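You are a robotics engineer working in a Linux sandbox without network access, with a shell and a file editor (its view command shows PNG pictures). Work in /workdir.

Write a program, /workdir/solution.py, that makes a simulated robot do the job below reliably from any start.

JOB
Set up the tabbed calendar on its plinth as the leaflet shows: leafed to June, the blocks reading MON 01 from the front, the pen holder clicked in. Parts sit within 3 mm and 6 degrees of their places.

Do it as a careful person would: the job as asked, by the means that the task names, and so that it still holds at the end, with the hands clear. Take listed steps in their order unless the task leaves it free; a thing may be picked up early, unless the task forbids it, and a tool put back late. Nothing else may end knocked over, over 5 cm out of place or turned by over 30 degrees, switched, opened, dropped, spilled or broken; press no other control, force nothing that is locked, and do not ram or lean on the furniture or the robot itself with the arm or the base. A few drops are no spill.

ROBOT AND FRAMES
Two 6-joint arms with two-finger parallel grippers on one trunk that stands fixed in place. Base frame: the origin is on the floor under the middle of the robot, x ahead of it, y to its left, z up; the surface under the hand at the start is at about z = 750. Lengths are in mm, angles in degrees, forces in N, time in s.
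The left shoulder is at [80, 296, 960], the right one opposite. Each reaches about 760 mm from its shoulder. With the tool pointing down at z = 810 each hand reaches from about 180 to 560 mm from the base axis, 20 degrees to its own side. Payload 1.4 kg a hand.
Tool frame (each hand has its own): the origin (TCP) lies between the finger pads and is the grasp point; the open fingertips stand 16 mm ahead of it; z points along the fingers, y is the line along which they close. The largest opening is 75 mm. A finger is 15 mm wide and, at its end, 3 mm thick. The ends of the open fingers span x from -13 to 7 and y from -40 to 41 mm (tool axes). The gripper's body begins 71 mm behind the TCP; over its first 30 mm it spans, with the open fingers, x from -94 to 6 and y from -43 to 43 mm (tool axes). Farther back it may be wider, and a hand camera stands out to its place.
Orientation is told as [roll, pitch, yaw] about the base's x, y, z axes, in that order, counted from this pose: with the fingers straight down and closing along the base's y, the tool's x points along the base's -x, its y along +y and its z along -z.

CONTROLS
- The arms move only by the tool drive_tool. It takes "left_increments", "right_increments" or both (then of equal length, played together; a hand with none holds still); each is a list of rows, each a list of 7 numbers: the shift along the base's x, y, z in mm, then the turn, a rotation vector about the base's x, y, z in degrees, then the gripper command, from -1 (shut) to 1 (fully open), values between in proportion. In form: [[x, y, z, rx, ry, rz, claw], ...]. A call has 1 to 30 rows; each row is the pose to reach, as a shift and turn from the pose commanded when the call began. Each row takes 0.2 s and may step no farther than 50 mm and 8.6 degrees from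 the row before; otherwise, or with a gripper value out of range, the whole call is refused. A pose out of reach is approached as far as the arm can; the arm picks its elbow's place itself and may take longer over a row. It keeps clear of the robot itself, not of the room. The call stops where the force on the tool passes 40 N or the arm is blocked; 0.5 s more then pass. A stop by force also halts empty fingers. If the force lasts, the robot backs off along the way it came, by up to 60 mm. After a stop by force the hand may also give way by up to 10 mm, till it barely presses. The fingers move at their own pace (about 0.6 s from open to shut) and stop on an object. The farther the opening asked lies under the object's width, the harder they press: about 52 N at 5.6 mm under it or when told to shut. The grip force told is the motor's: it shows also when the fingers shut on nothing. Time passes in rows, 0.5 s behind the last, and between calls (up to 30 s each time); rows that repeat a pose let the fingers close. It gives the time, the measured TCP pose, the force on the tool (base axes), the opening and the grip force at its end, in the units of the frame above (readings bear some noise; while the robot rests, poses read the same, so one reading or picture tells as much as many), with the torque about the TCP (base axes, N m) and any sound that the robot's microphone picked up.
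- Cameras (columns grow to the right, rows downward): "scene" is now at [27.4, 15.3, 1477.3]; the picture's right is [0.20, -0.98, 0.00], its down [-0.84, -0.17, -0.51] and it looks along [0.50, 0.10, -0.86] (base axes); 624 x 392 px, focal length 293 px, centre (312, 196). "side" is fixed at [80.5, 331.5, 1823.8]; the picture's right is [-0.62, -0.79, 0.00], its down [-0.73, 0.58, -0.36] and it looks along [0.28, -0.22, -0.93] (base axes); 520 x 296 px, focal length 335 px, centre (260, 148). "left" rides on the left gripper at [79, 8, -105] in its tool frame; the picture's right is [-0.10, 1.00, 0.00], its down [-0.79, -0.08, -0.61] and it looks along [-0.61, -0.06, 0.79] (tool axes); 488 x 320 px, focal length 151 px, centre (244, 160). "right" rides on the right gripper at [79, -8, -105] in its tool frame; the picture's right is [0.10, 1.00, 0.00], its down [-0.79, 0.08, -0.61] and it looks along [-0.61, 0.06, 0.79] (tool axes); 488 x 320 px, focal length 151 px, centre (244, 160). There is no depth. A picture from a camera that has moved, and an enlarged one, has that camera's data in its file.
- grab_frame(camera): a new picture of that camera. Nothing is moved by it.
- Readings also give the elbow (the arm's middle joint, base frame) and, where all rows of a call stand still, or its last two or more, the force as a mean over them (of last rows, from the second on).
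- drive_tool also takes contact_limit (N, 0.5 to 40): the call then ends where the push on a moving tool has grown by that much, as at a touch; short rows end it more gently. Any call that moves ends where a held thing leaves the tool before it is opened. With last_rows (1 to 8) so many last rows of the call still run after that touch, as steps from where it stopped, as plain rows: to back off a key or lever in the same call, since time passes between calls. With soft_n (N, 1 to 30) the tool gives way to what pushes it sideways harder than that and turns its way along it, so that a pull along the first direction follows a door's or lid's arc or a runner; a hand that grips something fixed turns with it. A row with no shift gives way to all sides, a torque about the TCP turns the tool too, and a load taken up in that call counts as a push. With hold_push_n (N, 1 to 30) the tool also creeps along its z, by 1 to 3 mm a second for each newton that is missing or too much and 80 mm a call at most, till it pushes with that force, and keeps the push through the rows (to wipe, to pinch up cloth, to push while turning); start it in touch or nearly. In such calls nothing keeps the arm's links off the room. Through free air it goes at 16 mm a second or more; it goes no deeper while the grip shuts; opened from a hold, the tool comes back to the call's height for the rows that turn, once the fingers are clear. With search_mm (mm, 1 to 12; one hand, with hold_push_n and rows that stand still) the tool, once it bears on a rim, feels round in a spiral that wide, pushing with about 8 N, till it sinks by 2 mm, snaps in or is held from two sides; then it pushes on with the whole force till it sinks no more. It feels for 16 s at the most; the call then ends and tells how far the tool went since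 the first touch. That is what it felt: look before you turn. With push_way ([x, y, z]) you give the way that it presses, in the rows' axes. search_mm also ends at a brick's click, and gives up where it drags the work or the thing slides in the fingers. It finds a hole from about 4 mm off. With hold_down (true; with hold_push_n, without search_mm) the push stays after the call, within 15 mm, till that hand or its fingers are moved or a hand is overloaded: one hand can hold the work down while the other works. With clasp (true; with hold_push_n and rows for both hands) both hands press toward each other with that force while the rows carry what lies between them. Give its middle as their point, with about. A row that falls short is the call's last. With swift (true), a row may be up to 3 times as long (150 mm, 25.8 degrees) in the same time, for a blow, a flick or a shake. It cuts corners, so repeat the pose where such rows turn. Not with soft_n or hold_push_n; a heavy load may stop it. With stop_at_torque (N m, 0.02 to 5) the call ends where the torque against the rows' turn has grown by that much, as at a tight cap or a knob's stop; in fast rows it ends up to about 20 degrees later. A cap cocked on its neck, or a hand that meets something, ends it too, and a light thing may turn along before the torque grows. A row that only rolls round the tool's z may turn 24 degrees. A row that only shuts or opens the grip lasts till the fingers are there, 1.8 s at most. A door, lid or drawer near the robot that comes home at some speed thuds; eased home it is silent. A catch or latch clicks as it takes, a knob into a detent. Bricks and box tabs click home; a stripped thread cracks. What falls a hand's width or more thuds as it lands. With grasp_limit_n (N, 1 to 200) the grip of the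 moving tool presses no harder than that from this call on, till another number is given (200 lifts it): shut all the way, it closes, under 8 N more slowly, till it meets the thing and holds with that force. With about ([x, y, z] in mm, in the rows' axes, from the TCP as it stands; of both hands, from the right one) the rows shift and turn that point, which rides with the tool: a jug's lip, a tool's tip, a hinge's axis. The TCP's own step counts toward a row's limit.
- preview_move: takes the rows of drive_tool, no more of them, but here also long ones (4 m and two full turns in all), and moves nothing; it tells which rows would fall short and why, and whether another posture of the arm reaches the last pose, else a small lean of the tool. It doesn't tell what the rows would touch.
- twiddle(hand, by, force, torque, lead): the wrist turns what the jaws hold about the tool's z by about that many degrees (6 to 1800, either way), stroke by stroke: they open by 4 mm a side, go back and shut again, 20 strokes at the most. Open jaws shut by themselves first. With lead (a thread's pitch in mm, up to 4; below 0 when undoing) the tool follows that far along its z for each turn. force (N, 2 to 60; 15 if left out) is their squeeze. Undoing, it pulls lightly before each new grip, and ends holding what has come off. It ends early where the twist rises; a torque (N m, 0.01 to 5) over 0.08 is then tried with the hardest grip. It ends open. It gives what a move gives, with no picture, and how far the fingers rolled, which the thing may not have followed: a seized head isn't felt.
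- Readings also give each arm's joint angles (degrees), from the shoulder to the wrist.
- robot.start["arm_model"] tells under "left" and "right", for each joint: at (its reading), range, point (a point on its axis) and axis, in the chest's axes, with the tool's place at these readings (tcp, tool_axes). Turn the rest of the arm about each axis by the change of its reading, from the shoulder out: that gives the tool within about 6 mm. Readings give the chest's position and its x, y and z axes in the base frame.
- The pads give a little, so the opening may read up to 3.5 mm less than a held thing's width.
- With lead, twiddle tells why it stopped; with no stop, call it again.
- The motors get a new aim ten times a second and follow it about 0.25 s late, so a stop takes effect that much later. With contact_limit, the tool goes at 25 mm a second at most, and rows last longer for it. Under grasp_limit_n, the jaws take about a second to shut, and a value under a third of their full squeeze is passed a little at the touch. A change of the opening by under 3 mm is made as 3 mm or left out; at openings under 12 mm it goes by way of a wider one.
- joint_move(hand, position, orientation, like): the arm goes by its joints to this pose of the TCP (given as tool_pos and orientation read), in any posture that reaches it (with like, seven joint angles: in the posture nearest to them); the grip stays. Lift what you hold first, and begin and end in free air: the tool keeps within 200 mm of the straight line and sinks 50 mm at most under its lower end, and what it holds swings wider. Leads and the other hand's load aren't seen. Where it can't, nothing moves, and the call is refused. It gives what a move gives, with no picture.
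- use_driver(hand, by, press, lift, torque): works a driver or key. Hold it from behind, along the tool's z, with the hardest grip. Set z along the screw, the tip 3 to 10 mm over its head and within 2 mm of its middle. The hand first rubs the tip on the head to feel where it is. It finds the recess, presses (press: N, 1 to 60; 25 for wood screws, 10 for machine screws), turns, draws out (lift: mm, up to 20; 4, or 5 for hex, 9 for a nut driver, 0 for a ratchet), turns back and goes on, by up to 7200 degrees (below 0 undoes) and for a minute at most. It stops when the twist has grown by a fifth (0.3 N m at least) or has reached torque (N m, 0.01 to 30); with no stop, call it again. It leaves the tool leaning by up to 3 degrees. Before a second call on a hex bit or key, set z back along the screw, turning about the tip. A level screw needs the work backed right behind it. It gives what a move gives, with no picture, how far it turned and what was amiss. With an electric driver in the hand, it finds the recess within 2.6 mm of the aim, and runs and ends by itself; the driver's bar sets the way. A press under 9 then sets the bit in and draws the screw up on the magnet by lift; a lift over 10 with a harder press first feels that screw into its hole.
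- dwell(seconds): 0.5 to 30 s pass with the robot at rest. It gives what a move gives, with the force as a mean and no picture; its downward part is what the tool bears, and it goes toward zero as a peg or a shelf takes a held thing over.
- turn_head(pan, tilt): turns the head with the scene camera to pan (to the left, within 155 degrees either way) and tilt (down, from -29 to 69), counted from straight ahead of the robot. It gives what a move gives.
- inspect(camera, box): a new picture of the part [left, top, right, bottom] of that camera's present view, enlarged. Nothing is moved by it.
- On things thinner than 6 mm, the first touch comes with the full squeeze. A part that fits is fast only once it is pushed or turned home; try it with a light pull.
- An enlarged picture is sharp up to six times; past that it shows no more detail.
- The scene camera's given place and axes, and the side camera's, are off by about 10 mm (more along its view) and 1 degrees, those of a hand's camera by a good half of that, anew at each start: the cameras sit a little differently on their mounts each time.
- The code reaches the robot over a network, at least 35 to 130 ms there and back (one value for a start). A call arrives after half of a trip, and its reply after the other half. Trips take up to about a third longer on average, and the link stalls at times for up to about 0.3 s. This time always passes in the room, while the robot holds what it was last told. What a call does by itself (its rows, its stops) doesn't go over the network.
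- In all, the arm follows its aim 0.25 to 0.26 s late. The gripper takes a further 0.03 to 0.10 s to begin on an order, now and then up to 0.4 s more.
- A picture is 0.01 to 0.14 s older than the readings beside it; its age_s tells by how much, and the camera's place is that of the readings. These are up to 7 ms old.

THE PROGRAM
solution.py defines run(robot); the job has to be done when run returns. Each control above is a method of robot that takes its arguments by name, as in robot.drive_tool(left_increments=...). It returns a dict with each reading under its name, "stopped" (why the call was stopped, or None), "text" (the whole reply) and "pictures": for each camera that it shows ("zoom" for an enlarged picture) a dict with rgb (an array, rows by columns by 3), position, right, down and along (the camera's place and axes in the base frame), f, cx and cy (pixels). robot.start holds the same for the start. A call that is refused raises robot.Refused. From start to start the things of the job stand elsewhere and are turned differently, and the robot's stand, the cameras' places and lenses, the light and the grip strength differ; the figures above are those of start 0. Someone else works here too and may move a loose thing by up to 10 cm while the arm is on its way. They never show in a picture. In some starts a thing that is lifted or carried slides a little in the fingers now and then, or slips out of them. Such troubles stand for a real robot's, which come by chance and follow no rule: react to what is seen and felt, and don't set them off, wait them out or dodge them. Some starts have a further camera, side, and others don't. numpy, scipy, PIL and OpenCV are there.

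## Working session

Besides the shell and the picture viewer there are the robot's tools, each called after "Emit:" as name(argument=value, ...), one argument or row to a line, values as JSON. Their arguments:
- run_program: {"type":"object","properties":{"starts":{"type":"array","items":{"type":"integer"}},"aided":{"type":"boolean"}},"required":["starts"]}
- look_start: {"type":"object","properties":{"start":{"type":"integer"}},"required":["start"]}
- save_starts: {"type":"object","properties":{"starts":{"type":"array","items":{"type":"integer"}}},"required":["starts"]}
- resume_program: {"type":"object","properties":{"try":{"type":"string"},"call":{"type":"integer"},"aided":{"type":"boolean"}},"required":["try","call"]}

Start 0 reads:
clock: 0.0
left_tool_pos: [310.6, 244.5, 1000.2]
left_orientation: [0.2, -0.1, 0.0]
left_force: [0.4, 1.0, 0.6]
left_ft_torque: [-0.04, -0.01, 0.0]
left_gripper_width: 75.1
left_grip_force: 0.1
left_joint angles: [10.8, 6.0, 0.0, 93.7, 80.2, 90.2, 10.8]
left_elbow: [106.9, 290.9, 1223.1]
right_tool_pos: [296.5, -408.5, 974.6]
right_orientation: [-0.2, 0.0, -0.2]
right_force: [-0.1, -0.1, -0.3]
right_ft_torque: [-0.02, 0.0, -0.05]
right_gripper_width: 75.1
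right_grip_force: 0.2
right_joint angles: [-21.1, 6.2, 0.0, 99.2, 74.5, 90.2, -20.9]
right_elbow: [105.2, -318.0, 1222.1]
chest position: [0.1, 0.2, 959.9]
chest axes: [[1.0, -0.0002, 0.0], [0.0002, 1.0, 0.0], [0.0, 0.0, 1.0]]
head pan, tilt: [11.7, 59.4]
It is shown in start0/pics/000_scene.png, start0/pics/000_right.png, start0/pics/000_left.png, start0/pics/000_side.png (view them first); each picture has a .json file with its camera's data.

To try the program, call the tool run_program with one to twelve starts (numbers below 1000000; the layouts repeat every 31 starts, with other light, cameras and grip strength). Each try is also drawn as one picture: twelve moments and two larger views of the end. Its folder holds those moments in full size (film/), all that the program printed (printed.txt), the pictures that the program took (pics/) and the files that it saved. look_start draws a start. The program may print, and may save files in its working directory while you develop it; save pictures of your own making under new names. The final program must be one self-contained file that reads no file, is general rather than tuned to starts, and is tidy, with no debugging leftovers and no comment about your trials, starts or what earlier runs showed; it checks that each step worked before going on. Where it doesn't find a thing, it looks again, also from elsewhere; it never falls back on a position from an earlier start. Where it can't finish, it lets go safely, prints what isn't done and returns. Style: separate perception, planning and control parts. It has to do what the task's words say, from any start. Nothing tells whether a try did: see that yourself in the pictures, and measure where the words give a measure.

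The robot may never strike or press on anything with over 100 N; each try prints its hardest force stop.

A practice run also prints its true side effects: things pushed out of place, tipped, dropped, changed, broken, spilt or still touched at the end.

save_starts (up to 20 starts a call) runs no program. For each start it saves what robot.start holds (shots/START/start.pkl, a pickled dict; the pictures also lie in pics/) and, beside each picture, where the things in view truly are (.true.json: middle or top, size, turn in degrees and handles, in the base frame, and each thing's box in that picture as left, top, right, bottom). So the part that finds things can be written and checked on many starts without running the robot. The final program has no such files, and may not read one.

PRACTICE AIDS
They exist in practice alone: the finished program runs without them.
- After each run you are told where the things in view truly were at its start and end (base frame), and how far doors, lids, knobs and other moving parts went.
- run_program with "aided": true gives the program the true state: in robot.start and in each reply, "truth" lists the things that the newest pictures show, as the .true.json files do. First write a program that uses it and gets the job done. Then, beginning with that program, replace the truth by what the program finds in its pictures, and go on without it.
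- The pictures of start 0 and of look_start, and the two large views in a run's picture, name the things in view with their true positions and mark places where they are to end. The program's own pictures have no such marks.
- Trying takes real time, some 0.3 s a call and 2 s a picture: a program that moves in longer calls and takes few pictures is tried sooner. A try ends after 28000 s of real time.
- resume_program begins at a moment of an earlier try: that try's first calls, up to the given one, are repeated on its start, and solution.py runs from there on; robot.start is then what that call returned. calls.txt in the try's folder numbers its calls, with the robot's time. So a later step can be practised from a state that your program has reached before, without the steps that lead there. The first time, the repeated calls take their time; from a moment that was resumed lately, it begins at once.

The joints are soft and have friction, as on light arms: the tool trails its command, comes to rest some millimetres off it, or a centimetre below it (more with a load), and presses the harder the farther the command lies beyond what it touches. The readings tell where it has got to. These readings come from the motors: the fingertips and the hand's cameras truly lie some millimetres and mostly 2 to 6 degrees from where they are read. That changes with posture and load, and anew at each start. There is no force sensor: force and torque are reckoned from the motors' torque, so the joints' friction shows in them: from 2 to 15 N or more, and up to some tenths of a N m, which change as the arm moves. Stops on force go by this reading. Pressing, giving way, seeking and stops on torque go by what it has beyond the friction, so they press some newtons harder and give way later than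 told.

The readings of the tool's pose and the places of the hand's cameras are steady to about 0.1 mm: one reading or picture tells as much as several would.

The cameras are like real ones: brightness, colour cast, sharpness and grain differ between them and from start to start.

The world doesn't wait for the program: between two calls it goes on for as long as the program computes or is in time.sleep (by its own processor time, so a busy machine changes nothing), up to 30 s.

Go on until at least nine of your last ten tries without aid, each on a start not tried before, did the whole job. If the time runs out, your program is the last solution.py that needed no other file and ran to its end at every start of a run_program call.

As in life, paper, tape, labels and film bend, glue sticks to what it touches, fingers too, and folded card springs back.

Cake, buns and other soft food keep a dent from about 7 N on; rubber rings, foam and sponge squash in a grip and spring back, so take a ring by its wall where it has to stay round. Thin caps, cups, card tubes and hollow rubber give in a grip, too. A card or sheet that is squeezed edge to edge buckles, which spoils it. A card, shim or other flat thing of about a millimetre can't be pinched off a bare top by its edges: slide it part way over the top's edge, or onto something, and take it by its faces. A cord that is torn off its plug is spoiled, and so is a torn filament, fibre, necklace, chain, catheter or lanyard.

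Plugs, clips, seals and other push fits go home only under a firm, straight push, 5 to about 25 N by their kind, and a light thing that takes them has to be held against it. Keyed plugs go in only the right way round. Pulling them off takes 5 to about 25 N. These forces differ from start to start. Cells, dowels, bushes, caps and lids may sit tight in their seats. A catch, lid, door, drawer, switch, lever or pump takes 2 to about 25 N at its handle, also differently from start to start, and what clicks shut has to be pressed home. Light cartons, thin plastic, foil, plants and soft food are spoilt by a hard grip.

```bash
cd /workdir; ls -laR . | head -50; cat start0/pics/*.json; nproc; python3 -c "import cv2, scipy, numpy; print(cv2.__version__, scipy.__version__, numpy.__version__)"
```

```text
.:
total 16
drwxr-xr-x  4 agent agent 4096 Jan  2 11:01 .
drwxr-xr-x 22 root  root  4096 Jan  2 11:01 ..
drwxr-xr-x  2 agent agent 4096 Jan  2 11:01 pics
drwxr-xr-x  3 agent agent 4096 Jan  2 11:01 start0

./pics:
total 8
drwxr-xr-x 2 agent agent 4096 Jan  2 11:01 .
drwxr-xr-x 4 agent agent 4096 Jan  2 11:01 ..

./start0:
total 12
drwxr-xr-x 3 agent agent 4096 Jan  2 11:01 .
drwxr-xr-x 4 agent agent 4096 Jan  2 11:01 ..
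drwxr-xr-x 2 agent agent 4096 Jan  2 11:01 pics

./start0/pics:
total 1128
drwxr-xr-x 2 agent agent   4096 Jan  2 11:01 .
drwxr-xr-x 3 agent agent   4096 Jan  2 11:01 ..
-rw-r--r-- 1 agent agent    196 Jan  1  1970 000_left.json
-rw-r--r-- 1 agent agent 262851 Jan  1  1970 000_left.png
-rw-r--r-- 1 agent agent    198 Jan  1  1970 000_right.json
-rw-r--r-- 1 agent agent 228454 Jan  1  1970 000_right.png
-rw-r--r-- 1 agent agent    192 Jan  1  1970 000_scene.json
-rw-r--r-- 1 agent agent 378658 Jan  1  1970 000_scene.png
-rw-r--r-- 1 agent agent    196 Jan  1  1970 000_side.json
-rw-r--r-- 1 agent agent 251467 Jan  1  1970 000_side.png
{"position": [231.1, 252.5, 1103.9], "right": [0.0969, 0.9953, 0.0042], "down": [0.7857, -0.0792, 0.6135], "along": [0.611, -0.0562, -0.7896], "f": 150.6, "cx": 244.0, "cy": 160.0, "age_s": 0.033}{"position": [218.7, -415.6, 1080.7], "right": [-0.0937, 0.9956, -0.0027], "down": [0.7877, 0.0758, 0.6113], "along": [0.6089, 0.0551, -0.7914], "f": 150.6, "cx": 244.0, "cy": 160.0, "age_s": 0.029}{"position": [27.4, 15.3, 1477.3], "right": [0.2029, -0.9792, 0.0], "down": [-0.843, -0.1747, -0.5088], "along": [0.4982, 0.1032, -0.8609], "f": 293.1, "cx": 312.0, "cy": 196.0, "age_s": 0.04}{"position": [80.5, 331.5, 1823.8], "right": [-0.6178, -0.7863, 0.0], "down": [-0.7329, 0.5759, -0.3622], "along": [0.2848, -0.2238, -0.9321], "f": 334.9, "cx": 260.0, "cy": 148.0, "age_s": 0.031}2
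4.12.0 1.16.1 2.3.5
```

View /workdir/start0/pics/000_scene.png

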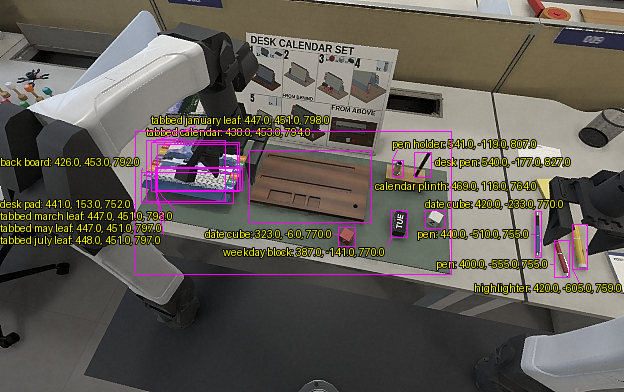

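View /workdir/start0/pics/000_right.png

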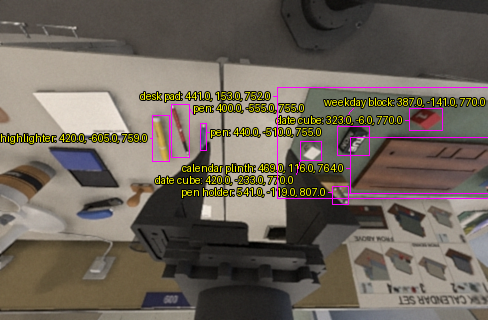

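View /workdir/start0/pics/000_left.png

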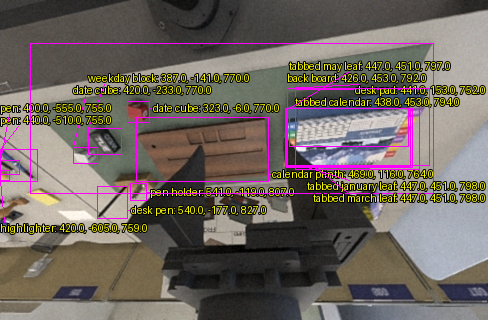

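View /workdir/start0/pics/000_side.png

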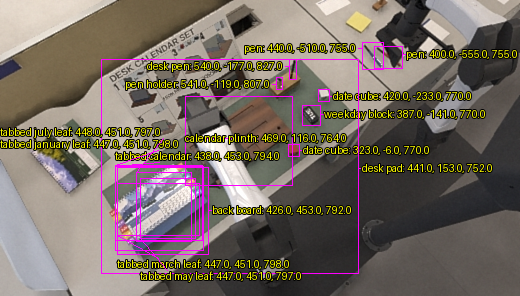

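Emit:
save_starts(
  starts=[0,1,2,3,4,5,6,7,8,9,10,11,12,13,14,15,16,17,18,19],
)

```text
shots/0: start.pkl, pics/000_scene.true.json, pics/000_right.true.json, pics/000_left.true.json, pics/000_side.true.json
shots/1: start.pkl, pics/000_scene.true.json, pics/000_right.true.json, pics/000_left.true.json, pics/000_side.true.json
shots/2: start.pkl, pics/000_scene.true.json, pics/000_right.true.json, pics/000_left.true.json, pics/000_side.true.json
shots/3: start.pkl, pics/000_scene.true.json, pics/000_right.true.json, pics/000_left.true.json, pics/000_side.true.json
shots/4: start.pkl, pics/000_scene.true.json, pics/000_right.true.json, pics/000_left.true.json, pics/000_side.true.json
shots/5: start.pkl, pics/000_scene.true.json, pics/000_right.true.json, pics/000_left.true.json, pics/000_side.true.json
shots/6: start.pkl, pics/000_scene.true.json, pics/000_right.true.json, pics/000_left.true.json, pics/000_side.true.json
shots/7: start.pkl, pics/000_scene.true.json, pics/000_right.true.json, pics/000_left.true.json, pics/000_side.true.json
shots/8: start.pkl, pics/000_scene.true.json, pics/000_right.true.json, pics/000_left.true.json, pics/000_side.true.json
shots/9: start.pkl, pics/000_scene.true.json, pics/000_right.true.json, pics/000_left.true.json, pics/000_side.true.json
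shots/10: start.pkl, pics/000_scene.true.json, pics/000_right.true.json, pics/000_left.true.json, pics/000_side.true.json
shots/11: start.pkl, pics/000_scene.true.json, pics/000_right.true.json, pics/000_left.true.json, pics/000_side.true.json
shots/12: start.pkl, pics/000_scene.true.json, pics/000_right.true.json, pics/000_left.true.json, pics/000_side.true.json
shots/13: start.pkl, pics/000_scene.true.json, pics/000_right.true.json, pics/000_left.true.json, pics/000_side.true.json
shots/14: start.pkl, pics/000_scene.true.json, pics/000_right.true.json, pics/000_left.true.json, pics/000_side.true.json
shots/15: start.pkl, pics/000_scene.true.json, pics/000_right.true.json, pics/000_left.true.json, pics/000_side.true.json
shots/16: start.pkl, pics/000_scene.true.json, pics/000_right.true.json, pics/000_left.true.json, pics/000_side.true.json
shots/17: start.pkl, pics/000_scene.true.json, pics/000_right.true.json, pics/000_left.true.json, pics/000_side.true.json
shots/18: start.pkl, pics/000_scene.true.json, pics/000_right.true.json, pics/000_left.true.json, pics/000_side.true.json
shots/19: start.pkl, pics/000_scene.true.json, pics/000_right.true.json, pics/000_left.true.json, pics/000_side.true.json
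```

```bash
cd /workdir; ls -R shots | head -40; cat shots/0/pics/*scene.true.json
```

```text
shots:
0
1
10
11
12
13
14
15
16
17
18
19
2
3
4
5
6
7
8
9

shots/0:
pics
start.pkl

shots/0/pics:
000_left.json
000_left.png
000_left.true.json
000_right.json
000_right.png
000_right.true.json
000_scene.json
000_scene.png
000_scene.true.json
000_side.json
000_side.png
000_side.true.json

{"time_s": 0.0, "things": [{"name": "calendar plinth", "centre": [469.0, 116.0, 764.0], "size": [325.0, 180.0, 18.0], "yaw": -90.0, "tilt": 0, "foot_top_z": [755.0, 773.0], "box": [249, 150, 371, 222]}, {"name": "date cube", "centre": [420.0, -233.0, 770.0], "size": [30.0, 30.0, 30.0], "yaw": 65.0, "tilt": 0, "foot_top_z": [755.0, 785.0], "box": [425, 210, 444, 228]}, {"name": "tabbed calendar", "centre": [438.0, 453.0, 794.0], "size": [218.0, 179.0, 12.0], "yaw": -90.0, "tilt": 0, "foot_top_z": [788.0, 800.0], "box": [146, 140, 225, 201]}, {"name": "weekday block", "centre": [387.0, -141.0, 770.0], "size": [62.0, 30.0, 30.0], "yaw": -3.0, "tilt": 0, "foot_top_z": [755.0, 785.0], "box": [391, 210, 407, 237]}, {"name": "date cube", "centre": [323.0, -6.0, 770.0], "size": [30.0, 30.0, 30.0], "yaw": -24.0, "tilt": 0, "foot_top_z": [755.0, 785.0], "box": [338, 227, 355, 246]}, {"name": "desk pen", "centre": [540.0, -177.0, 827.0], "size": [10.0, 10.0, 134.0], "yaw": -90.0, "tilt": 2, "foot_top_z": [760.0, 894.0], "box": [414, 152, 431, 177]}, {"name": "pen holder", "centre": [541.0, -119.0, 807.0], "size": [24.0, 24.0, 56.0], "yaw": -90.0, "tilt": 0, "foot_top_z": [779.0, 835.0], "box": [392, 160, 403, 176]}, {"name": "pen", "centre": [440.0, -510.0, 755.0], "size": [142.0, 12.0, 10.0], "yaw": -10.0, "tilt": 0, "foot_top_z": [750.0, 760.0], "box": [535, 211, 541, 257]}, {"name": "pen", "centre": [400.0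, -555.0, 755.0], "size": [142.0, 12.0, 10.0], "yaw": 5.0, "tilt": 0, "foot_top_z": [750.0, 760.0], "box": [554, 240, 569, 277]}, {"name": "desk pad", "centre": [441.0, 153.0, 752.0], "size": [860.0, 320.0, 5.0], "yaw": -90.0, "tilt": 0, "foot_top_z": [750.0, 755.0], "box": [135, 131, 451, 274]}, {"name": "back board", "centre": [426.0, 453.0, 792.0], "moves": "turns", "axis": [0.0, -1.0, 0.0], "pivot": [511.0, 453.0, 791.0], "now": -0.0, "shut_open": [0.0, 28.0], "box": [141, 172, 233, 203]}, {"name": "highlighter", "centre": [420.0, -605.0, 759.0], "size": [122.0, 17.0, 17.0], "yaw": -4.0, "tilt": 0, "foot_top_z": [750.0, 767.0], "box": [572, 224, 587, 269]}, {"name": "tabbed january leaf", "centre": [447.0, 451.0, 798.0], "moves": "turns", "axis": [0.0, 1.0, 0.0], "pivot": [519.0, 453.0, 795.0], "now": -0.0, "shut_open": [0.0, 329.0], "box": [151, 142, 239, 191]}, {"name": "tabbed march leaf", "centre": [447.0, 451.0, 798.0], "moves": "turns", "axis": [0.0, 1.0, 0.0], "pivot": [519.0, 453.0, 795.0], "now": -0.0, "shut_open": [0.0, 329.0], "box": [157, 144, 237, 190]}, {"name": "tabbed may leaf", "centre": [447.0, 451.0, 797.0], "moves": "turns", "axis": [0.0, 1.0, 0.0], "pivot": [519.0, 453.0, 795.0], "now": -0.0, "shut_open": [0.0, 329.0], "box": [156, 168, 240, 190]}, {"name": "tabbed july leaf", "centre": [448.0, 451.0, 797.0], "moves": "turns", "axis": [0.0, 1.0, 0.0], "pivot": [519.0, 453.0, 795.0], "now": -0.0, "shut_open": [0.0, 329.0], "box": [155, 167, 242, 190]}]}
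```

```bash
cd /workdir; cat > solution.py <<'E'
import numpy as np
def run(robot):
    s=robot.start
    print({k:v for k,v in s.items() if k!='pictures'})
    r=robot.inspect(camera="scene", box=[240,25,400,155])
    print(r.keys()); print(r['text'])
    robot.inspect(camera="scene", box=[240,25,320,95])
    robot.inspect(camera="scene", box=[310,35,395,105])
    robot.inspect(camera="scene", box=[240,85,320,155])
    robot.inspect(camera="scene", box=[310,90,395,155])
    robot.inspect(camera="scene", box=[245,140,375,230])
    robot.inspect(camera="scene", box=[135,130,250,210])
    robot.inspect(camera="scene", box=[370,140,460,245])
    robot.inspect(camera="left", box=[280,80,430,180])
    robot.inspect(camera="side", box=[105,160,220,265])
E
python3 - <<'E'
import json,glob
for s in range(20):
    d={}
    for f in glob.glob(f'shots/{s}/pics/*.true.json'):
        for t in json.load(open(f))['things']:
            d[(t['name'],tuple(t['centre']))]=t
    print('---',s)
    for k in sorted(d):
        t=d[k]
        if any(w in k[0] for w in ['calendar','cube','block','holder','desk pen','desk pad','board','leaf']):
            print('  ',k[0],t['centre'],t.get('size'),t.get('yaw'),t.get('tilt'),t.get('pivot',''),t.get('axis',''))
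E
```

```text
--- 0
   back board [426.0, 453.0, 792.0] None None None [511.0, 453.0, 791.0] [0.0, -1.0, 0.0]
   calendar plinth [469.0, 116.0, 764.0] [325.0, 180.0, 18.0] -90.0 0  
   date cube [323.0, -6.0, 770.0] [30.0, 30.0, 30.0] -24.0 0  
   date cube [420.0, -233.0, 770.0] [30.0, 30.0, 30.0] 65.0 0  
   desk pad [441.0, 153.0, 752.0] [860.0, 320.0, 5.0] -90.0 0  
   desk pen [540.0, -177.0, 827.0] [10.0, 10.0, 134.0] -90.0 2  
   pen holder [541.0, -119.0, 807.0] [24.0, 24.0, 56.0] -90.0 0  
   tabbed calendar [438.0, 453.0, 794.0] [218.0, 179.0, 12.0] -90.0 0  
   tabbed january leaf [447.0, 451.0, 798.0] None None None [519.0, 453.0, 795.0] [0.0, 1.0, 0.0]
   tabbed july leaf [448.0, 451.0, 797.0] None None None [519.0, 453.0, 795.0] [0.0, 1.0, 0.0]
   tabbed march leaf [447.0, 451.0, 798.0] None None None [519.0, 453.0, 795.0] [0.0, 1.0, 0.0]
   tabbed may leaf [447.0, 451.0, 797.0] None None None [519.0, 453.0, 795.0] [0.0, 1.0, 0.0]
   weekday block [387.0, -141.0, 770.0] [62.0, 30.0, 30.0] -3.0 0  
--- 1
   back board [415.0, 386.0, 792.0] None None None [500.0, 386.0, 791.0] [-0.01, -1.0, 0.0]
   calendar plinth [446.0, 68.0, 764.0] [325.0, 180.0, 18.0] -94.0 0  
   date cube [398.0, -157.0, 770.0] [30.0, 30.0, 30.0] -68.0 0  
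   date cube [472.0, -331.0, 770.0] [30.0, 30.0, 30.0] 153.0 0  
   desk pad [429.0, 86.0, 752.0] [860.0, 320.0, 5.0] -90.0 0  
   desk pen [526.0, -244.0, 827.0] [10.0, 10.0, 134.0] -90.0 2  
   pen holder [527.0, -186.0, 807.0] [24.0, 24.0, 56.0] -90.0 0  
   tabbed calendar [426.0, 386.0, 794.0] [218.0, 179.0, 12.0] -90.0 0  
   tabbed january leaf [435.0, 384.0, 798.0] None None None [508.0, 386.0, 795.0] [0.01, 1.0, 0.0]
   tabbed july leaf [436.0, 384.0, 797.0] None None None [508.0, 386.0, 795.0] [0.01, 1.0, 0.0]
   tabbed march leaf [436.0, 384.0, 798.0] None None None [508.0, 386.0, 795.0] [0.01, 1.0, 0.0]
   tabbed may leaf [436.0, 384.0, 797.0] None None None [508.0, 386.0, 795.0] [0.01, 1.0, 0.0]
   tabbed september leaf [437.0, 384.0, 796.0] None None None [508.0, 386.0, 795.0] [0.01, 1.0, 0.0]
   weekday block [357.0, -223.0, 770.0] [62.0, 30.0, 30.0] -82.0 0  
--- 2
   back board [415.0, 246.0, 792.0] None None None [500.0, 247.0, 791.0] [0.01, -1.0, 0.0]
   calendar plinth [470.0, -62.0, 764.0] [325.0, 180.0, 18.0] 98.0 0  
   date cube [289.0, -281.0, 770.0] [30.0, 30.0, 30.0] 43.0 0  
   date cube [318.0, -32.0, 770.0] [30.0, 30.0, 30.0] -13.0 0  
   desk pad [433.0, -53.0, 752.0] [860.0, 320.0, 5.0] -90.0 0  
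   desk pen [534.0, -383.0, 827.0] [10.0, 10.0, 134.0] -90.0 2  
   pen holder [535.0, -325.0, 807.0] [24.0, 24.0, 56.0] -90.0 0  
   tabbed calendar [426.0, 247.0, 794.0] [218.0, 179.0, 12.0] -90.0 0  
   tabbed february leaf [435.0, 249.0, 798.0] None None None [508.0, 247.0, 795.0] [-0.01, 1.0, 0.0]
   tabbed january leaf [435.0, 245.0, 798.0] None None None [508.0, 247.0, 795.0] [-0.01, 1.0, 0.0]
   tabbed july leaf [436.0, 245.0, 797.0] None None None [508.0, 247.0, 795.0] [-0.01, 1.0, 0.0]
   tabbed march leaf [435.0, 245.0, 798.0] None None None [508.0, 247.0, 795.0] [-0.01, 1.0, 0.0]
   tabbed may leaf [436.0, 245.0, 797.0] None None None [508.0, 247.0, 795.0] [-0.01, 1.0, 0.0]
   tabbed november leaf [437.0, 245.0, 796.0] None None None [508.0, 247.0, 795.0] [-0.01, 1.0, 0.0]
   tabbed september leaf [436.0, 245.0, 796.0] None None None [508.0, 247.0, 795.0] [-0.01, 1.0, 0.0]
   weekday block [365.0, -364.0, 770.0] [62.0, 30.0, 30.0] -82.0 0  
--- 3
   back board [468.0, 379.0, 792.0] None None None [553.0, 379.0, 791.0] [-0.01, -1.0, 0.0]
   calendar plinth [510.0, 42.0, 764.0] [325.0, 180.0, 18.0] -90.0 0  
   date cube [467.0, -317.0, 770.0] [30.0, 30.0, 30.0] -122.0 0  
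   date cube [654.0, -266.0, 768.0] [30.0, 30.0, 30.0] 10.0 10  
   desk pad [482.0, 79.0, 752.0] [860.0, 320.0, 5.0] -90.0 0  
   desk pen [579.0, -251.0, 827.0] [10.0, 10.0, 134.0] -90.0 2  
   pen holder [580.0, -193.0, 807.0] [24.0, 24.0, 56.0] -90.0 0  
   tabbed calendar [480.0, 379.0, 794.0] [218.0, 179.0, 12.0] -90.0 0  
   tabbed january leaf [488.0, 377.0, 798.0] None None None [561.0, 379.0, 795.0] [0.01, 1.0, 0.0]
   tabbed july leaf [489.0, 377.0, 797.0] None None None [561.0, 379.0, 795.0] [0.01, 1.0, 0.0]
   tabbed march leaf [489.0, 377.0, 798.0] None None None [561.0, 379.0, 795.0] [0.01, 1.0, 0.0]
   tabbed may leaf [489.0, 377.0, 797.0] None None None [561.0, 379.0, 795.0] [0.01, 1.0, 0.0]
   tabbed september leaf [490.0, 377.0, 796.0] None None None [561.0, 379.0, 795.0] [0.01, 1.0, 0.0]
   weekday block [396.0, -213.0, 770.0] [62.0, 30.0, 30.0] -174.0 0  
--- 4
   back board [415.0, 279.0, 792.0] None None None [500.0, 280.0, 791.0] [0.01, -1.0, 0.0]
   calendar plinth [464.0, -58.0, 764.0] [325.0, 180.0, 18.0] -89.0 0  
   date cube [293.0, -216.0, 770.0] [30.0, 30.0, 30.0] -32.0 0  
   date cube [351.0, -436.0, 770.0] [30.0, 30.0, 30.0] -138.0 0  
   desk pen [539.0, -350.0, 827.0] [10.0, 10.0, 134.0] -89.0 2  
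   pen holder [539.0, -292.0, 807.0] [24.0, 24.0, 56.0] -89.0 0  
   tabbed april leaf [436.0, 281.0, 798.0] None None None [508.0, 280.0, 795.0] [-0.01, 1.0, 0.0]
   tabbed calendar [427.0, 279.0, 794.0] [218.0, 179.0, 12.0] -89.0 0  
   tabbed february leaf [435.0, 281.0, 798.0] None None None [508.0, 280.0, 795.0] [-0.01, 1.0, 0.0]
   tabbed january leaf [436.0, 277.0, 798.0] None None None [508.0, 280.0, 795.0] [-0.01, 1.0, 0.0]
   tabbed july leaf [437.0, 277.0, 797.0] None None None [508.0, 280.0, 795.0] [-0.01, 1.0, 0.0]
   tabbed march leaf [436.0, 277.0, 798.0] None None None [508.0, 280.0, 795.0] [-0.01, 1.0, 0.0]
   tabbed may leaf [436.0, 277.0, 797.0] None None None [508.0, 280.0, 795.0] [-0.01, 1.0, 0.0]
   tabbed november leaf [437.0, 277.0, 796.0] None None None [508.0, 280.0, 795.0] [-0.01, 1.0, 0.0]
   tabbed september leaf [437.0, 277.0, 796.0] None None None [508.0, 280.0, 795.0] [-0.01, 1.0, 0.0]
   weekday block [403.0, -339.0, 770.0] [62.0, 30.0, 30.0] -92.0 0  
--- 5
   back board [420.0, 432.0, 792.0] None None None [505.0, 431.0, 791.0] [-0.01, -1.0, 0.0]
   calendar plinth [462.0, 94.0, 764.0] [325.0, 180.0, 18.0] -90.0 0  
   date cube [390.0, -264.0, 770.0] [30.0, 30.0, 30.0] -168.0 0  
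   date cube [609.0, -228.0, 768.0] [30.0, 30.0, 30.0] 103.0 9  
   desk pad [435.0, 132.0, 752.0] [860.0, 320.0, 5.0] -90.0 0  
   desk pen [532.0, -199.0, 827.0] [10.0, 10.0, 134.0] -90.0 2  
   pen holder [533.0, -141.0, 807.0] [24.0, 24.0, 56.0] -90.0 0  
   tabbed calendar [431.0, 432.0, 794.0] [218.0, 179.0, 12.0] -90.0 0  
   tabbed january leaf [440.0, 430.0, 798.0] None None None [513.0, 431.0, 795.0] [0.01, 1.0, 0.0]
   tabbed july leaf [441.0, 430.0, 797.0] None None None [513.0, 431.0, 795.0] [0.01, 1.0, 0.0]
   tabbed march leaf [441.0, 430.0, 798.0] None None None [513.0, 431.0, 795.0] [0.01, 1.0, 0.0]
   tabbed may leaf [441.0, 430.0, 797.0] None None None [513.0, 431.0, 795.0] [0.01, 1.0, 0.0]
   tabbed september leaf [442.0, 430.0, 796.0] None None None [513.0, 431.0, 795.0] [0.01, 1.0, 0.0]
   weekday block [363.0, -178.0, 770.0] [62.0, 30.0, 30.0] -82.0 0  
--- 6
   back board [462.0, 377.0, 792.0] None None None [546.0, 377.0, 791.0] [0.0, -1.0, 0.0]
   calendar plinth [505.0, 39.0, 764.0] [325.0, 180.0, 18.0] -90.0 0  
   date cube [339.0, -297.0, 770.0] [30.0, 30.0, 30.0] -173.0 0  
   date cube [455.0, -334.0, 770.0] [30.0, 30.0, 30.0] 112.0 0  
   desk pad [477.0, 77.0, 752.0] [860.0, 320.0, 5.0] -90.0 0  
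   desk pen [576.0, -253.0, 827.0] [10.0, 10.0, 134.0] -90.0 2  
   pen holder [577.0, -195.0, 807.0] [24.0, 24.0, 56.0] -90.0 0  
   tabbed calendar [473.0, 377.0, 794.0] [218.0, 179.0, 12.0] -90.0 0  
   tabbed january leaf [482.0, 375.0, 798.0] None None None [555.0, 377.0, 795.0] [0.0, 1.0, 0.0]
   tabbed july leaf [483.0, 375.0, 797.0] None None None [555.0, 377.0, 795.0] [0.0, 1.0, 0.0]
   tabbed march leaf [482.0, 375.0, 798.0] None None None [555.0, 377.0, 795.0] [0.0, 1.0, 0.0]
   tabbed may leaf [483.0, 375.0, 797.0] None None None [555.0, 377.0, 795.0] [0.0, 1.0, 0.0]
   tabbed september leaf [483.0, 375.0, 796.0] None None None [555.0, 377.0, 795.0] [0.0, 1.0, 0.0]
   weekday block [407.0, -233.0, 770.0] [62.0, 30.0, 30.0] -82.0 0  
--- 7
   back board [417.0, 382.0, 792.0] None None None [501.0, 382.0, 791.0] [0.0, -1.0, 0.0]
   calendar plinth [459.0, 45.0, 764.0] [325.0, 180.0, 18.0] -90.0 0  
   date cube [275.0, 0.0, 770.0] [30.0, 30.0, 30.0] 40.0 0  
   date cube [295.0, -82.0, 770.0] [30.0, 30.0, 30.0] 81.0 0  
   desk pad [431.0, 82.0, 752.0] [860.0, 320.0, 5.0] -90.0 0  
   desk pen [529.0, -248.0, 827.0] [10.0, 10.0, 134.0] -90.0 2  
   pen holder [530.0, -190.0, 807.0] [24.0, 24.0, 56.0] -90.0 0  
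   tabbed calendar [428.0, 382.0, 794.0] [218.0, 179.0, 12.0] -90.0 0  
   tabbed january leaf [437.0, 380.0, 798.0] None None None [510.0, 382.0, 795.0] [0.0, 1.0, 0.0]
   tabbed july leaf [438.0, 380.0, 797.0] None None None [510.0, 382.0, 795.0] [0.0, 1.0, 0.0]
   tabbed march leaf [437.0, 380.0, 798.0] None None None [510.0, 382.0, 795.0] [0.0, 1.0, 0.0]
   tabbed may leaf [437.0, 380.0, 797.0] None None None [510.0, 382.0, 795.0] [0.0, 1.0, 0.0]
   weekday block [354.0, -212.0, 770.0] [62.0, 30.0, 30.0] 173.0 0  
--- 8
   back board [412.0, 256.0, 792.0] None None None [496.0, 255.0, 791.0] [0.0, -1.0, 0.0]
   calendar plinth [455.0, -82.0, 764.0] [325.0, 180.0, 18.0] -90.0 0  
   date cube [296.0, -284.0, 770.0] [30.0, 30.0, 30.0] -98.0 0  
   date cube [443.0, -450.0, 770.0] [30.0, 30.0, 30.0] 46.0 0  
   desk pad [427.0, -44.0, 752.0] [860.0, 320.0, 5.0] -90.0 0  
   desk pen [525.0, -375.0, 827.0] [10.0, 10.0, 134.0] -90.0 2  
   pen holder [526.0, -317.0, 807.0] [24.0, 24.0, 56.0] -90.0 0  
   tabbed calendar [423.0, 256.0, 794.0] [218.0, 179.0, 12.0] -90.0 0  
   tabbed february leaf [432.0, 257.0, 798.0] None None None [505.0, 255.0, 795.0] [0.0, 1.0, 0.0]
   tabbed january leaf [432.0, 254.0, 798.0] None None None [505.0, 255.0, 795.0] [0.0, 1.0, 0.0]
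   tabbed july leaf [433.0, 254.0, 797.0] None None None [505.0, 255.0, 795.0] [0.0, 1.0, 0.0]
   tabbed march leaf [432.0, 254.0, 798.0] None None None [505.0, 255.0, 795.0] [0.0, 1.0, 0.0]
   tabbed may leaf [433.0, 254.0, 797.0] None None None [505.0, 255.0, 795.0] [0.0, 1.0, 0.0]
   tabbed november leaf [434.0, 254.0, 796.0] None None None [505.0, 255.0, 795.0] [0.0, 1.0, 0.0]
   tabbed september leaf [433.0, 254.0, 796.0] None None None [505.0, 255.0, 795.0] [0.0, 1.0, 0.0]
   weekday block [356.0, -354.0, 770.0] [62.0, 30.0, 30.0] -82.0 0  
--- 9
   back board [413.0, 369.0, 792.0] None None None [498.0, 369.0, 791.0] [0.01, -1.0, 0.0]
   calendar plinth [459.0, 31.0, 764.0] [325.0, 180.0, 18.0] -90.0 0  
   date cube [318.0, -33.0, 770.0] [30.0, 30.0, 30.0] 39.0 0  
   date cube [426.0, -369.0, 769.0] [30.0, 30.0, 30.0] 150.0 11  
   desk pad [431.0, 69.0, 752.0] [860.0, 320.0, 5.0] -90.0 0  
   desk pen [533.0, -261.0, 827.0] [10.0, 10.0, 134.0] -90.0 2  
   pen holder [533.0, -203.0, 807.0] [24.0, 24.0, 56.0] -90.0 0  
   tabbed calendar [425.0, 369.0, 794.0] [218.0, 179.0, 12.0] -90.0 0  
   tabbed february leaf [433.0, 371.0, 798.0] None None None [506.0, 369.0, 795.0] [-0.01, 1.0, 0.0]
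   tabbed january leaf [434.0, 367.0, 798.0] None None None [506.0, 369.0, 795.0] [-0.01, 1.0, 0.0]
   tabbed july leaf [434.0, 367.0, 797.0] None None None [506.0, 369.0, 795.0] [-0.01, 1.0, 0.0]
   tabbed march leaf [434.0, 367.0, 798.0] None None None [506.0, 369.0, 795.0] [-0.01, 1.0, 0.0]
   tabbed may leaf [434.0, 367.0, 797.0] None None None [506.0, 369.0, 795.0] [-0.01, 1.0, 0.0]
   tabbed november leaf [435.0, 367.0, 796.0] None None None [506.0, 369.0, 795.0] [-0.01, 1.0, 0.0]
   tabbed september leaf [435.0, 367.0, 796.0] None None None [506.0, 369.0, 795.0] [-0.01, 1.0, 0.0]
   weekday block [349.0, -227.0, 770.0] [62.0, 30.0, 30.0] -41.0 0  
--- 10
   back board [422.0, 400.0, 792.0] None None None [507.0, 400.0, 791.0] [0.0, -1.0, 0.0]
   calendar plinth [466.0, 62.0, 764.0] [325.0, 180.0, 18.0] -90.0 0  
   date cube [303.0, -261.0, 770.0] [30.0, 30.0, 30.0] -145.0 0  
   date cube [401.0, -339.0, 769.0] [30.0, 30.0, 30.0] -60.0 11  
   desk pen [537.0, -230.0, 827.0] [10.0, 10.0, 134.0] -90.0 2  
   pen holder [538.0, -172.0, 807.0] [24.0, 24.0, 56.0] -90.0 0  
   tabbed april leaf [443.0, 402.0, 798.0] None None None [515.0, 400.0, 795.0] [0.0, 1.0, 0.0]
   tabbed august leaf [443.0, 402.0, 797.0] None None None [515.0, 400.0, 795.0] [0.0, 1.0, 0.0]
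   tabbed calendar [433.0, 400.0, 794.0] [218.0, 179.0, 12.0] -90.0 0  
   tabbed february leaf [442.0, 402.0, 798.0] None None None [515.0, 400.0, 795.0] [0.0, 1.0, 0.0]
   tabbed january leaf [442.0, 398.0, 798.0] None None None [515.0, 400.0, 795.0] [0.0, 1.0, 0.0]
   tabbed june leaf [443.0, 402.0, 797.0] None None None [515.0, 400.0, 795.0] [0.0, 1.0, 0.0]
   tabbed march leaf [443.0, 398.0, 798.0] None None None [515.0, 400.0, 795.0] [0.0, 1.0, 0.0]
   tabbed may leaf [443.0, 398.0, 797.0] None None None [515.0, 400.0, 795.0] [0.0, 1.0, 0.0]
   tabbed october leaf [444.0, 402.0, 796.0] None None None [515.0, 400.0, 795.0] [0.0, 1.0, 0.0]
   weekday block [378.0, -217.0, 770.0] [62.0, 30.0, 30.0] -101.0 0  
--- 11
   back board [422.0, 400.0, 792.0] None None None [507.0, 400.0, 791.0] [0.0, -1.0, 0.0]
   calendar plinth [466.0, 62.0, 764.0] [325.0, 180.0, 18.0] -90.0 0  
   date cube [283.0, -119.0, 770.0] [30.0, 30.0, 30.0] 106.0 0  
   date cube [347.0, -278.0, 770.0] [30.0, 30.0, 30.0] 63.0 0  
   desk pad [438.0, 100.0, 752.0] [860.0, 320.0, 5.0] -90.0 0  
   desk pen [537.0, -230.0, 827.0] [10.0, 10.0, 134.0] -90.0 2  
   pen holder [538.0, -172.0, 807.0] [24.0, 24.0, 56.0] -90.0 0  
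   tabbed calendar [433.0, 400.0, 794.0] [218.0, 179.0, 12.0] -90.0 0  
   tabbed january leaf [442.0, 398.0, 798.0] None None None [515.0, 400.0, 795.0] [0.0, 1.0, 0.0]
   tabbed july leaf [443.0, 398.0, 797.0] None None None [515.0, 400.0, 795.0] [0.0, 1.0, 0.0]
   tabbed march leaf [442.0, 398.0, 798.0] None None None [515.0, 400.0, 795.0] [0.0, 1.0, 0.0]
   tabbed may leaf [443.0, 398.0, 797.0] None None None [515.0, 400.0, 795.0] [0.0, 1.0, 0.0]
   tabbed september leaf [443.0, 398.0, 796.0] None None None [515.0, 400.0, 795.0] [0.0, 1.0, 0.0]
   weekday block [391.0, -213.0, 770.0] [62.0, 30.0, 30.0] 173.0 0  
--- 12
   back board [366.0, 339.0, 792.0] None None None [450.0, 339.0, 791.0] [-0.01, -1.0, 0.0]
   calendar plinth [409.0, 61.0, 764.0] [325.0, 180.0, 18.0] 80.0 0  
   date cube [252.0, -299.0, 770.0] [30.0, 30.0, 30.0] -155.0 0  
   date cube [542.0, -315.0, 769.0] [30.0, 30.0, 30.0] 128.0 12  
   desk pad [379.0, 39.0, 752.0] [860.0, 320.0, 5.0] -91.0 0  
   desk pen [475.0, -292.0, 827.0] [10.0, 10.0, 134.0] -90.0 2  
   drilled block [476.0, -262.0, 772.0] [110.0, 50.0, 34.0] -91.0 0  
   pen holder [476.0, -234.0, 807.0] [24.0, 24.0, 56.0] -91.0 0  
   tabbed calendar [377.0, 339.0, 794.0] [218.0, 179.0, 12.0] -91.0 0  
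   tabbed january leaf [386.0, 337.0, 798.0] None None None [459.0, 339.0, 795.0] [0.01, 1.0, 0.0]
   tabbed july leaf [387.0, 337.0, 797.0] None None None [459.0, 339.0, 795.0] [0.01, 1.0, 0.0]
   tabbed march leaf [386.0, 337.0, 798.0] None None None [459.0, 339.0, 795.0] [0.01, 1.0, 0.0]
   tabbed may leaf [386.0, 337.0, 797.0] None None None [459.0, 339.0, 795.0] [0.01, 1.0, 0.0]
   tabbed november leaf [387.0, 337.0, 796.0] None None None [459.0, 339.0, 795.0] [0.01, 1.0, 0.0]
   tabbed september leaf [387.0, 337.0, 796.0] None None None [459.0, 339.0, 795.0] [0.01, 1.0, 0.0]
   weekday block [306.0, -270.0, 770.0] [62.0, 30.0, 30.0] -83.0 0  
--- 13
   back board [372.0, 250.0, 792.0] None None None [457.0, 250.0, 791.0] [0.0, -1.0, 0.0]
   calendar plinth [416.0, -88.0, 764.0] [325.0, 180.0, 18.0] -90.0 0  
   date cube [418.0, -419.0, 770.0] [30.0, 30.0, 30.0] 125.0 0  
   date cube [479.0, -478.0, 770.0] [30.0, 30.0, 30.0] 166.0 0  
   desk pad [388.0, -50.0, 752.0] [860.0, 320.0, 5.0] -90.0 0  
   desk pen [487.0, -380.0, 827.0] [10.0, 10.0, 134.0] -90.0 2  
   pen holder [488.0, -322.0, 807.0] [24.0, 24.0, 56.0] -90.0 0  
   tabbed calendar [383.0, 250.0, 794.0] [218.0, 179.0, 12.0] -90.0 0  
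   tabbed february leaf [392.0, 252.0, 798.0] None None None [465.0, 250.0, 795.0] [0.0, 1.0, 0.0]
   tabbed january leaf [392.0, 248.0, 798.0] None None None [465.0, 250.0, 795.0] [0.0, 1.0, 0.0]
   tabbed july leaf [393.0, 248.0, 797.0] None None None [465.0, 250.0, 795.0] [0.0, 1.0, 0.0]
   tabbed march leaf [393.0, 248.0, 798.0] None None None [465.0, 250.0, 795.0] [0.0, 1.0, 0.0]
   tabbed may leaf [393.0, 248.0, 797.0] None None None [465.0, 250.0, 795.0] [0.0, 1.0, 0.0]
   tabbed november leaf [394.0, 248.0, 796.0] None None None [465.0, 250.0, 795.0] [0.0, 1.0, 0.0]
   tabbed september leaf [394.0, 248.0, 796.0] None None None [465.0, 250.0, 795.0] [0.0, 1.0, 0.0]
   weekday block [350.0, -368.0, 770.0] [62.0, 30.0, 30.0] -169.0 0  
--- 14
   back board [471.0, 454.0, 792.0] None None None [556.0, 453.0, 791.0] [-0.01, -1.0, 0.0]
   calendar plinth [512.0, 116.0, 764.0] [325.0, 180.0, 18.0] -90.0 0  
   date cube [352.0, 155.0, 770.0] [30.0, 30.0, 30.0] 13.0 0  
   date cube [362.0, -175.0, 770.0] [30.0, 30.0, 30.0] 99.0 0  
   desk pad [484.0, 154.0, 752.0] [860.0, 320.0, 5.0] -90.0 0  
   desk pen [581.0, -177.0, 827.0] [10.0, 10.0, 134.0] -90.0 2  
   pen holder [582.0, -119.0, 807.0] [24.0, 24.0, 56.0] -90.0 0  
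   tabbed calendar [482.0, 454.0, 794.0] [218.0, 179.0, 12.0] -90.0 0  
   tabbed february leaf [491.0, 455.0, 798.0] None None None [564.0, 453.0, 795.0] [0.01, 1.0, 0.0]
   tabbed january leaf [491.0, 452.0, 798.0] None None None [564.0, 453.0, 795.0] [0.01, 1.0, 0.0]
   tabbed march leaf [491.0, 452.0, 798.0] None None None [564.0, 453.0, 795.0] [0.01, 1.0, 0.0]
   tabbed may leaf [492.0, 452.0, 797.0] None None None [564.0, 453.0, 795.0] [0.01, 1.0, 0.0]
   weekday block [412.0, -156.0, 770.0] [62.0, 30.0, 30.0] -82.0 0  
--- 15
   back board [415.0, 301.0, 792.0] None None None [500.0, 302.0, 791.0] [0.0, -1.0, 0.0]
   calendar plinth [443.0, -32.0, 764.0] [325.0, 180.0, 18.0] -108.0 0  
   date cube [348.0, -393.0, 770.0] [30.0, 30.0, 30.0] 172.0 0  
   date cube [447.0, -275.0, 770.0] [30.0, 30.0, 30.0] 163.0 0  
   desk pad [432.0, 2.0, 752.0] [860.0, 320.0, 5.0] -90.0 0  
   desk pen [532.0, -328.0, 827.0] [10.0, 10.0, 134.0] -90.0 2  
   pen holder [533.0, -270.0, 807.0] [24.0, 24.0, 56.0] -90.0 0  
   tabbed calendar [426.0, 301.0, 794.0] [218.0, 179.0, 12.0] -90.0 0  
   tabbed february leaf [435.0, 303.0, 798.0] None None None [508.0, 302.0, 795.0] [0.0, 1.0, 0.0]
   tabbed january leaf [435.0, 300.0, 798.0] None None None [508.0, 302.0, 795.0] [0.0, 1.0, 0.0]
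   tabbed july leaf [436.0, 300.0, 797.0] None None None [508.0, 302.0, 795.0] [0.0, 1.0, 0.0]
   tabbed march leaf [435.0, 300.0, 798.0] None None None [508.0, 302.0, 795.0] [0.0, 1.0, 0.0]
   tabbed may leaf [436.0, 300.0, 797.0] None None None [508.0, 302.0, 795.0] [0.0, 1.0, 0.0]
   tabbed november leaf [437.0, 300.0, 796.0] None None None [508.0, 302.0, 795.0] [0.0, 1.0, 0.0]
   tabbed september leaf [436.0, 300.0, 796.0] None None None [508.0, 302.0, 795.0] [0.0, 1.0, 0.0]
   weekday block [363.0, -309.0, 770.0] [62.0, 30.0, 30.0] -82.0 0  
--- 16
   back board [372.0, 400.0, 792.0] None None None [457.0, 400.0, 791.0] [0.0, -1.0, 0.0]
   calendar plinth [427.0, 100.0, 764.0] [325.0, 180.0, 18.0] -89.0 0  
   date cube [299.0, 111.0, 770.0] [30.0, 30.0, 30.0] -149.0 0  
   date cube [409.0, -206.0, 770.0] [30.0, 30.0, 30.0] 158.0 0  
   desk pad [388.0, 100.0, 752.0] [860.0, 320.0, 5.0] -90.0 0  
   desk pen [487.0, -230.0, 827.0] [10.0, 10.0, 134.0] -90.0 2  
   pen holder [488.0, -172.0, 807.0] [24.0, 24.0, 56.0] -90.0 0  
   tabbed calendar [383.0, 400.0, 794.0] [218.0, 179.0, 12.0] -90.0 0  
   tabbed february leaf [392.0, 402.0, 798.0] None None None [465.0, 400.0, 795.0] [0.0, 1.0, 0.0]
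   tabbed january leaf [392.0, 398.0, 798.0] None None None [465.0, 400.0, 795.0] [0.0, 1.0, 0.0]
   tabbed july leaf [393.0, 398.0, 797.0] None None None [465.0, 400.0, 795.0] [0.0, 1.0, 0.0]
   tabbed march leaf [393.0, 398.0, 798.0] None None None [465.0, 400.0, 795.0] [0.0, 1.0, 0.0]
   tabbed may leaf [393.0, 398.0, 797.0] None None None [465.0, 400.0, 795.0] [0.0, 1.0, 0.0]
   tabbed november leaf [394.0, 398.0, 796.0] None None None [465.0, 400.0, 795.0] [0.0, 1.0, 0.0]
   tabbed september leaf [394.0, 398.0, 796.0] None None None [465.0, 400.0, 795.0] [0.0, 1.0, 0.0]
   weekday block [337.0, -224.0, 770.0] [62.0, 30.0, 30.0] -5.0 0  
--- 17
   back board [419.0, 285.0, 792.0] None None None [504.0, 284.0, 791.0] [-0.01, -1.0, 0.0]
   calendar plinth [459.0, -53.0, 764.0] [325.0, 180.0, 18.0] -91.0 0  
   date cube [287.0, -205.0, 770.0] [30.0, 30.0, 30.0] -82.0 0  
   date cube [457.0, -253.0, 770.0] [30.0, 30.0, 30.0] -93.0 0  
   desk pad [431.0, -15.0, 752.0] [860.0, 320.0, 5.0] -91.0 0  
   desk pen [527.0, -347.0, 827.0] [10.0, 10.0, 134.0] -91.0 2  
   pen holder [528.0, -289.0, 807.0] [24.0, 24.0, 56.0] -91.0 0  
   tabbed calendar [430.0, 285.0, 794.0] [218.0, 179.0, 12.0] -91.0 0  
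   tabbed february leaf [439.0, 286.0, 798.0] None None None [512.0, 284.0, 795.0] [0.01, 1.0, 0.0]
   tabbed january leaf [439.0, 283.0, 798.0] None None None [512.0, 284.0, 795.0] [0.01, 1.0, 0.0]
   tabbed july leaf [440.0, 283.0, 797.0] None None None [512.0, 284.0, 795.0] [0.01, 1.0, 0.0]
   tabbed march leaf [439.0, 283.0, 798.0] None None None [512.0, 284.0, 795.0] [0.01, 1.0, 0.0]
   tabbed may leaf [440.0, 283.0, 797.0] None None None [512.0, 284.0, 795.0] [0.01, 1.0, 0.0]
   tabbed november leaf [441.0, 283.0, 796.0] None None None [512.0, 284.0, 795.0] [0.01, 1.0, 0.0]
   tabbed september leaf [440.0, 283.0, 796.0] None None None [512.0, 284.0, 795.0] [0.01, 1.0, 0.0]
   weekday block [374.0, -340.0, 770.0] [62.0, 30.0, 30.0] -171.0 0  
--- 18
   back board [422.0, 300.0, 792.0] None None None [507.0, 300.0, 791.0] [0.0, -1.0, 0.0]
   calendar plinth [466.0, -38.0, 764.0] [325.0, 180.0, 18.0] -90.0 0  
   date cube [306.0, 8.0, 770.0] [30.0, 30.0, 30.0] -103.0 0  
   date cube [439.0, -388.0, 770.0] [30.0, 30.0, 30.0] 40.0 0  
   desk pen [537.0, -330.0, 827.0] [10.0, 10.0, 134.0] -90.0 2  
   pen holder [538.0, -272.0, 807.0] [24.0, 24.0, 56.0] -90.0 0  
   tabbed april leaf [443.0, 302.0, 798.0] None None None [515.0, 300.0, 795.0] [0.0, 1.0, 0.0]
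   tabbed august leaf [443.0, 302.0, 797.0] None None None [515.0, 300.0, 795.0] [0.0, 1.0, 0.0]
   tabbed calendar [433.0, 300.0, 794.0] [218.0, 179.0, 12.0] -90.0 0  
   tabbed february leaf [442.0, 302.0, 798.0] None None None [515.0, 300.0, 795.0] [0.0, 1.0, 0.0]
   tabbed january leaf [442.0, 298.0, 798.0] None None None [515.0, 300.0, 795.0] [0.0, 1.0, 0.0]
   tabbed june leaf [443.0, 302.0, 797.0] None None None [515.0, 300.0, 795.0] [0.0, 1.0, 0.0]
   tabbed march leaf [443.0, 298.0, 798.0] None None None [515.0, 300.0, 795.0] [0.0, 1.0, 0.0]
   tabbed may leaf [443.0, 298.0, 797.0] None None None [515.0, 300.0, 795.0] [0.0, 1.0, 0.0]
   tabbed october leaf [444.0, 302.0, 796.0] None None None [515.0, 300.0, 795.0] [0.0, 1.0, 0.0]
   weekday block [368.0, -310.0, 770.0] [62.0, 30.0, 30.0] -82.0 0  
--- 19
   back board [472.0, 250.0, 792.0] None None None [557.0, 250.0, 791.0] [0.0, -1.0, 0.0]
   calendar plinth [516.0, -88.0, 764.0] [325.0, 180.0, 18.0] -90.0 0  
   date cube [324.0, -149.0, 769.0] [30.0, 30.0, 30.0] 18.0 15  
   date cube [484.0, -498.0, 768.0] [30.0, 30.0, 30.0] 23.0 12  
   desk pad [488.0, -50.0, 752.0] [860.0, 320.0, 5.0] -90.0 0  
   desk pen [587.0, -380.0, 827.0] [10.0, 10.0, 134.0] -90.0 2  
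   pen holder [588.0, -322.0, 807.0] [24.0, 24.0, 56.0] -90.0 0  
   tabbed calendar [483.0, 250.0, 794.0] [218.0, 179.0, 12.0] -90.0 0  
   tabbed february leaf [492.0, 252.0, 798.0] None None None [565.0, 250.0, 795.0] [0.0, 1.0, 0.0]
   tabbed january leaf [492.0, 248.0, 798.0] None None None [565.0, 250.0, 795.0] [0.0, 1.0, 0.0]
   tabbed july leaf [493.0, 248.0, 797.0] None None None [565.0, 250.0, 795.0] [0.0, 1.0, 0.0]
   tabbed march leaf [493.0, 248.0, 798.0] None None None [565.0, 250.0, 795.0] [0.0, 1.0, 0.0]
   tabbed may leaf [493.0, 248.0, 797.0] None None None [565.0, 250.0, 795.0] [0.0, 1.0, 0.0]
   tabbed november leaf [494.0, 248.0, 796.0] None None None [565.0, 250.0, 795.0] [0.0, 1.0, 0.0]
   tabbed september leaf [494.0, 248.0, 796.0] None None None [565.0, 250.0, 795.0] [0.0, 1.0, 0.0]
   weekday block [446.0, -369.0, 770.0] [62.0, 30.0, 30.0] 1.0 0  
```

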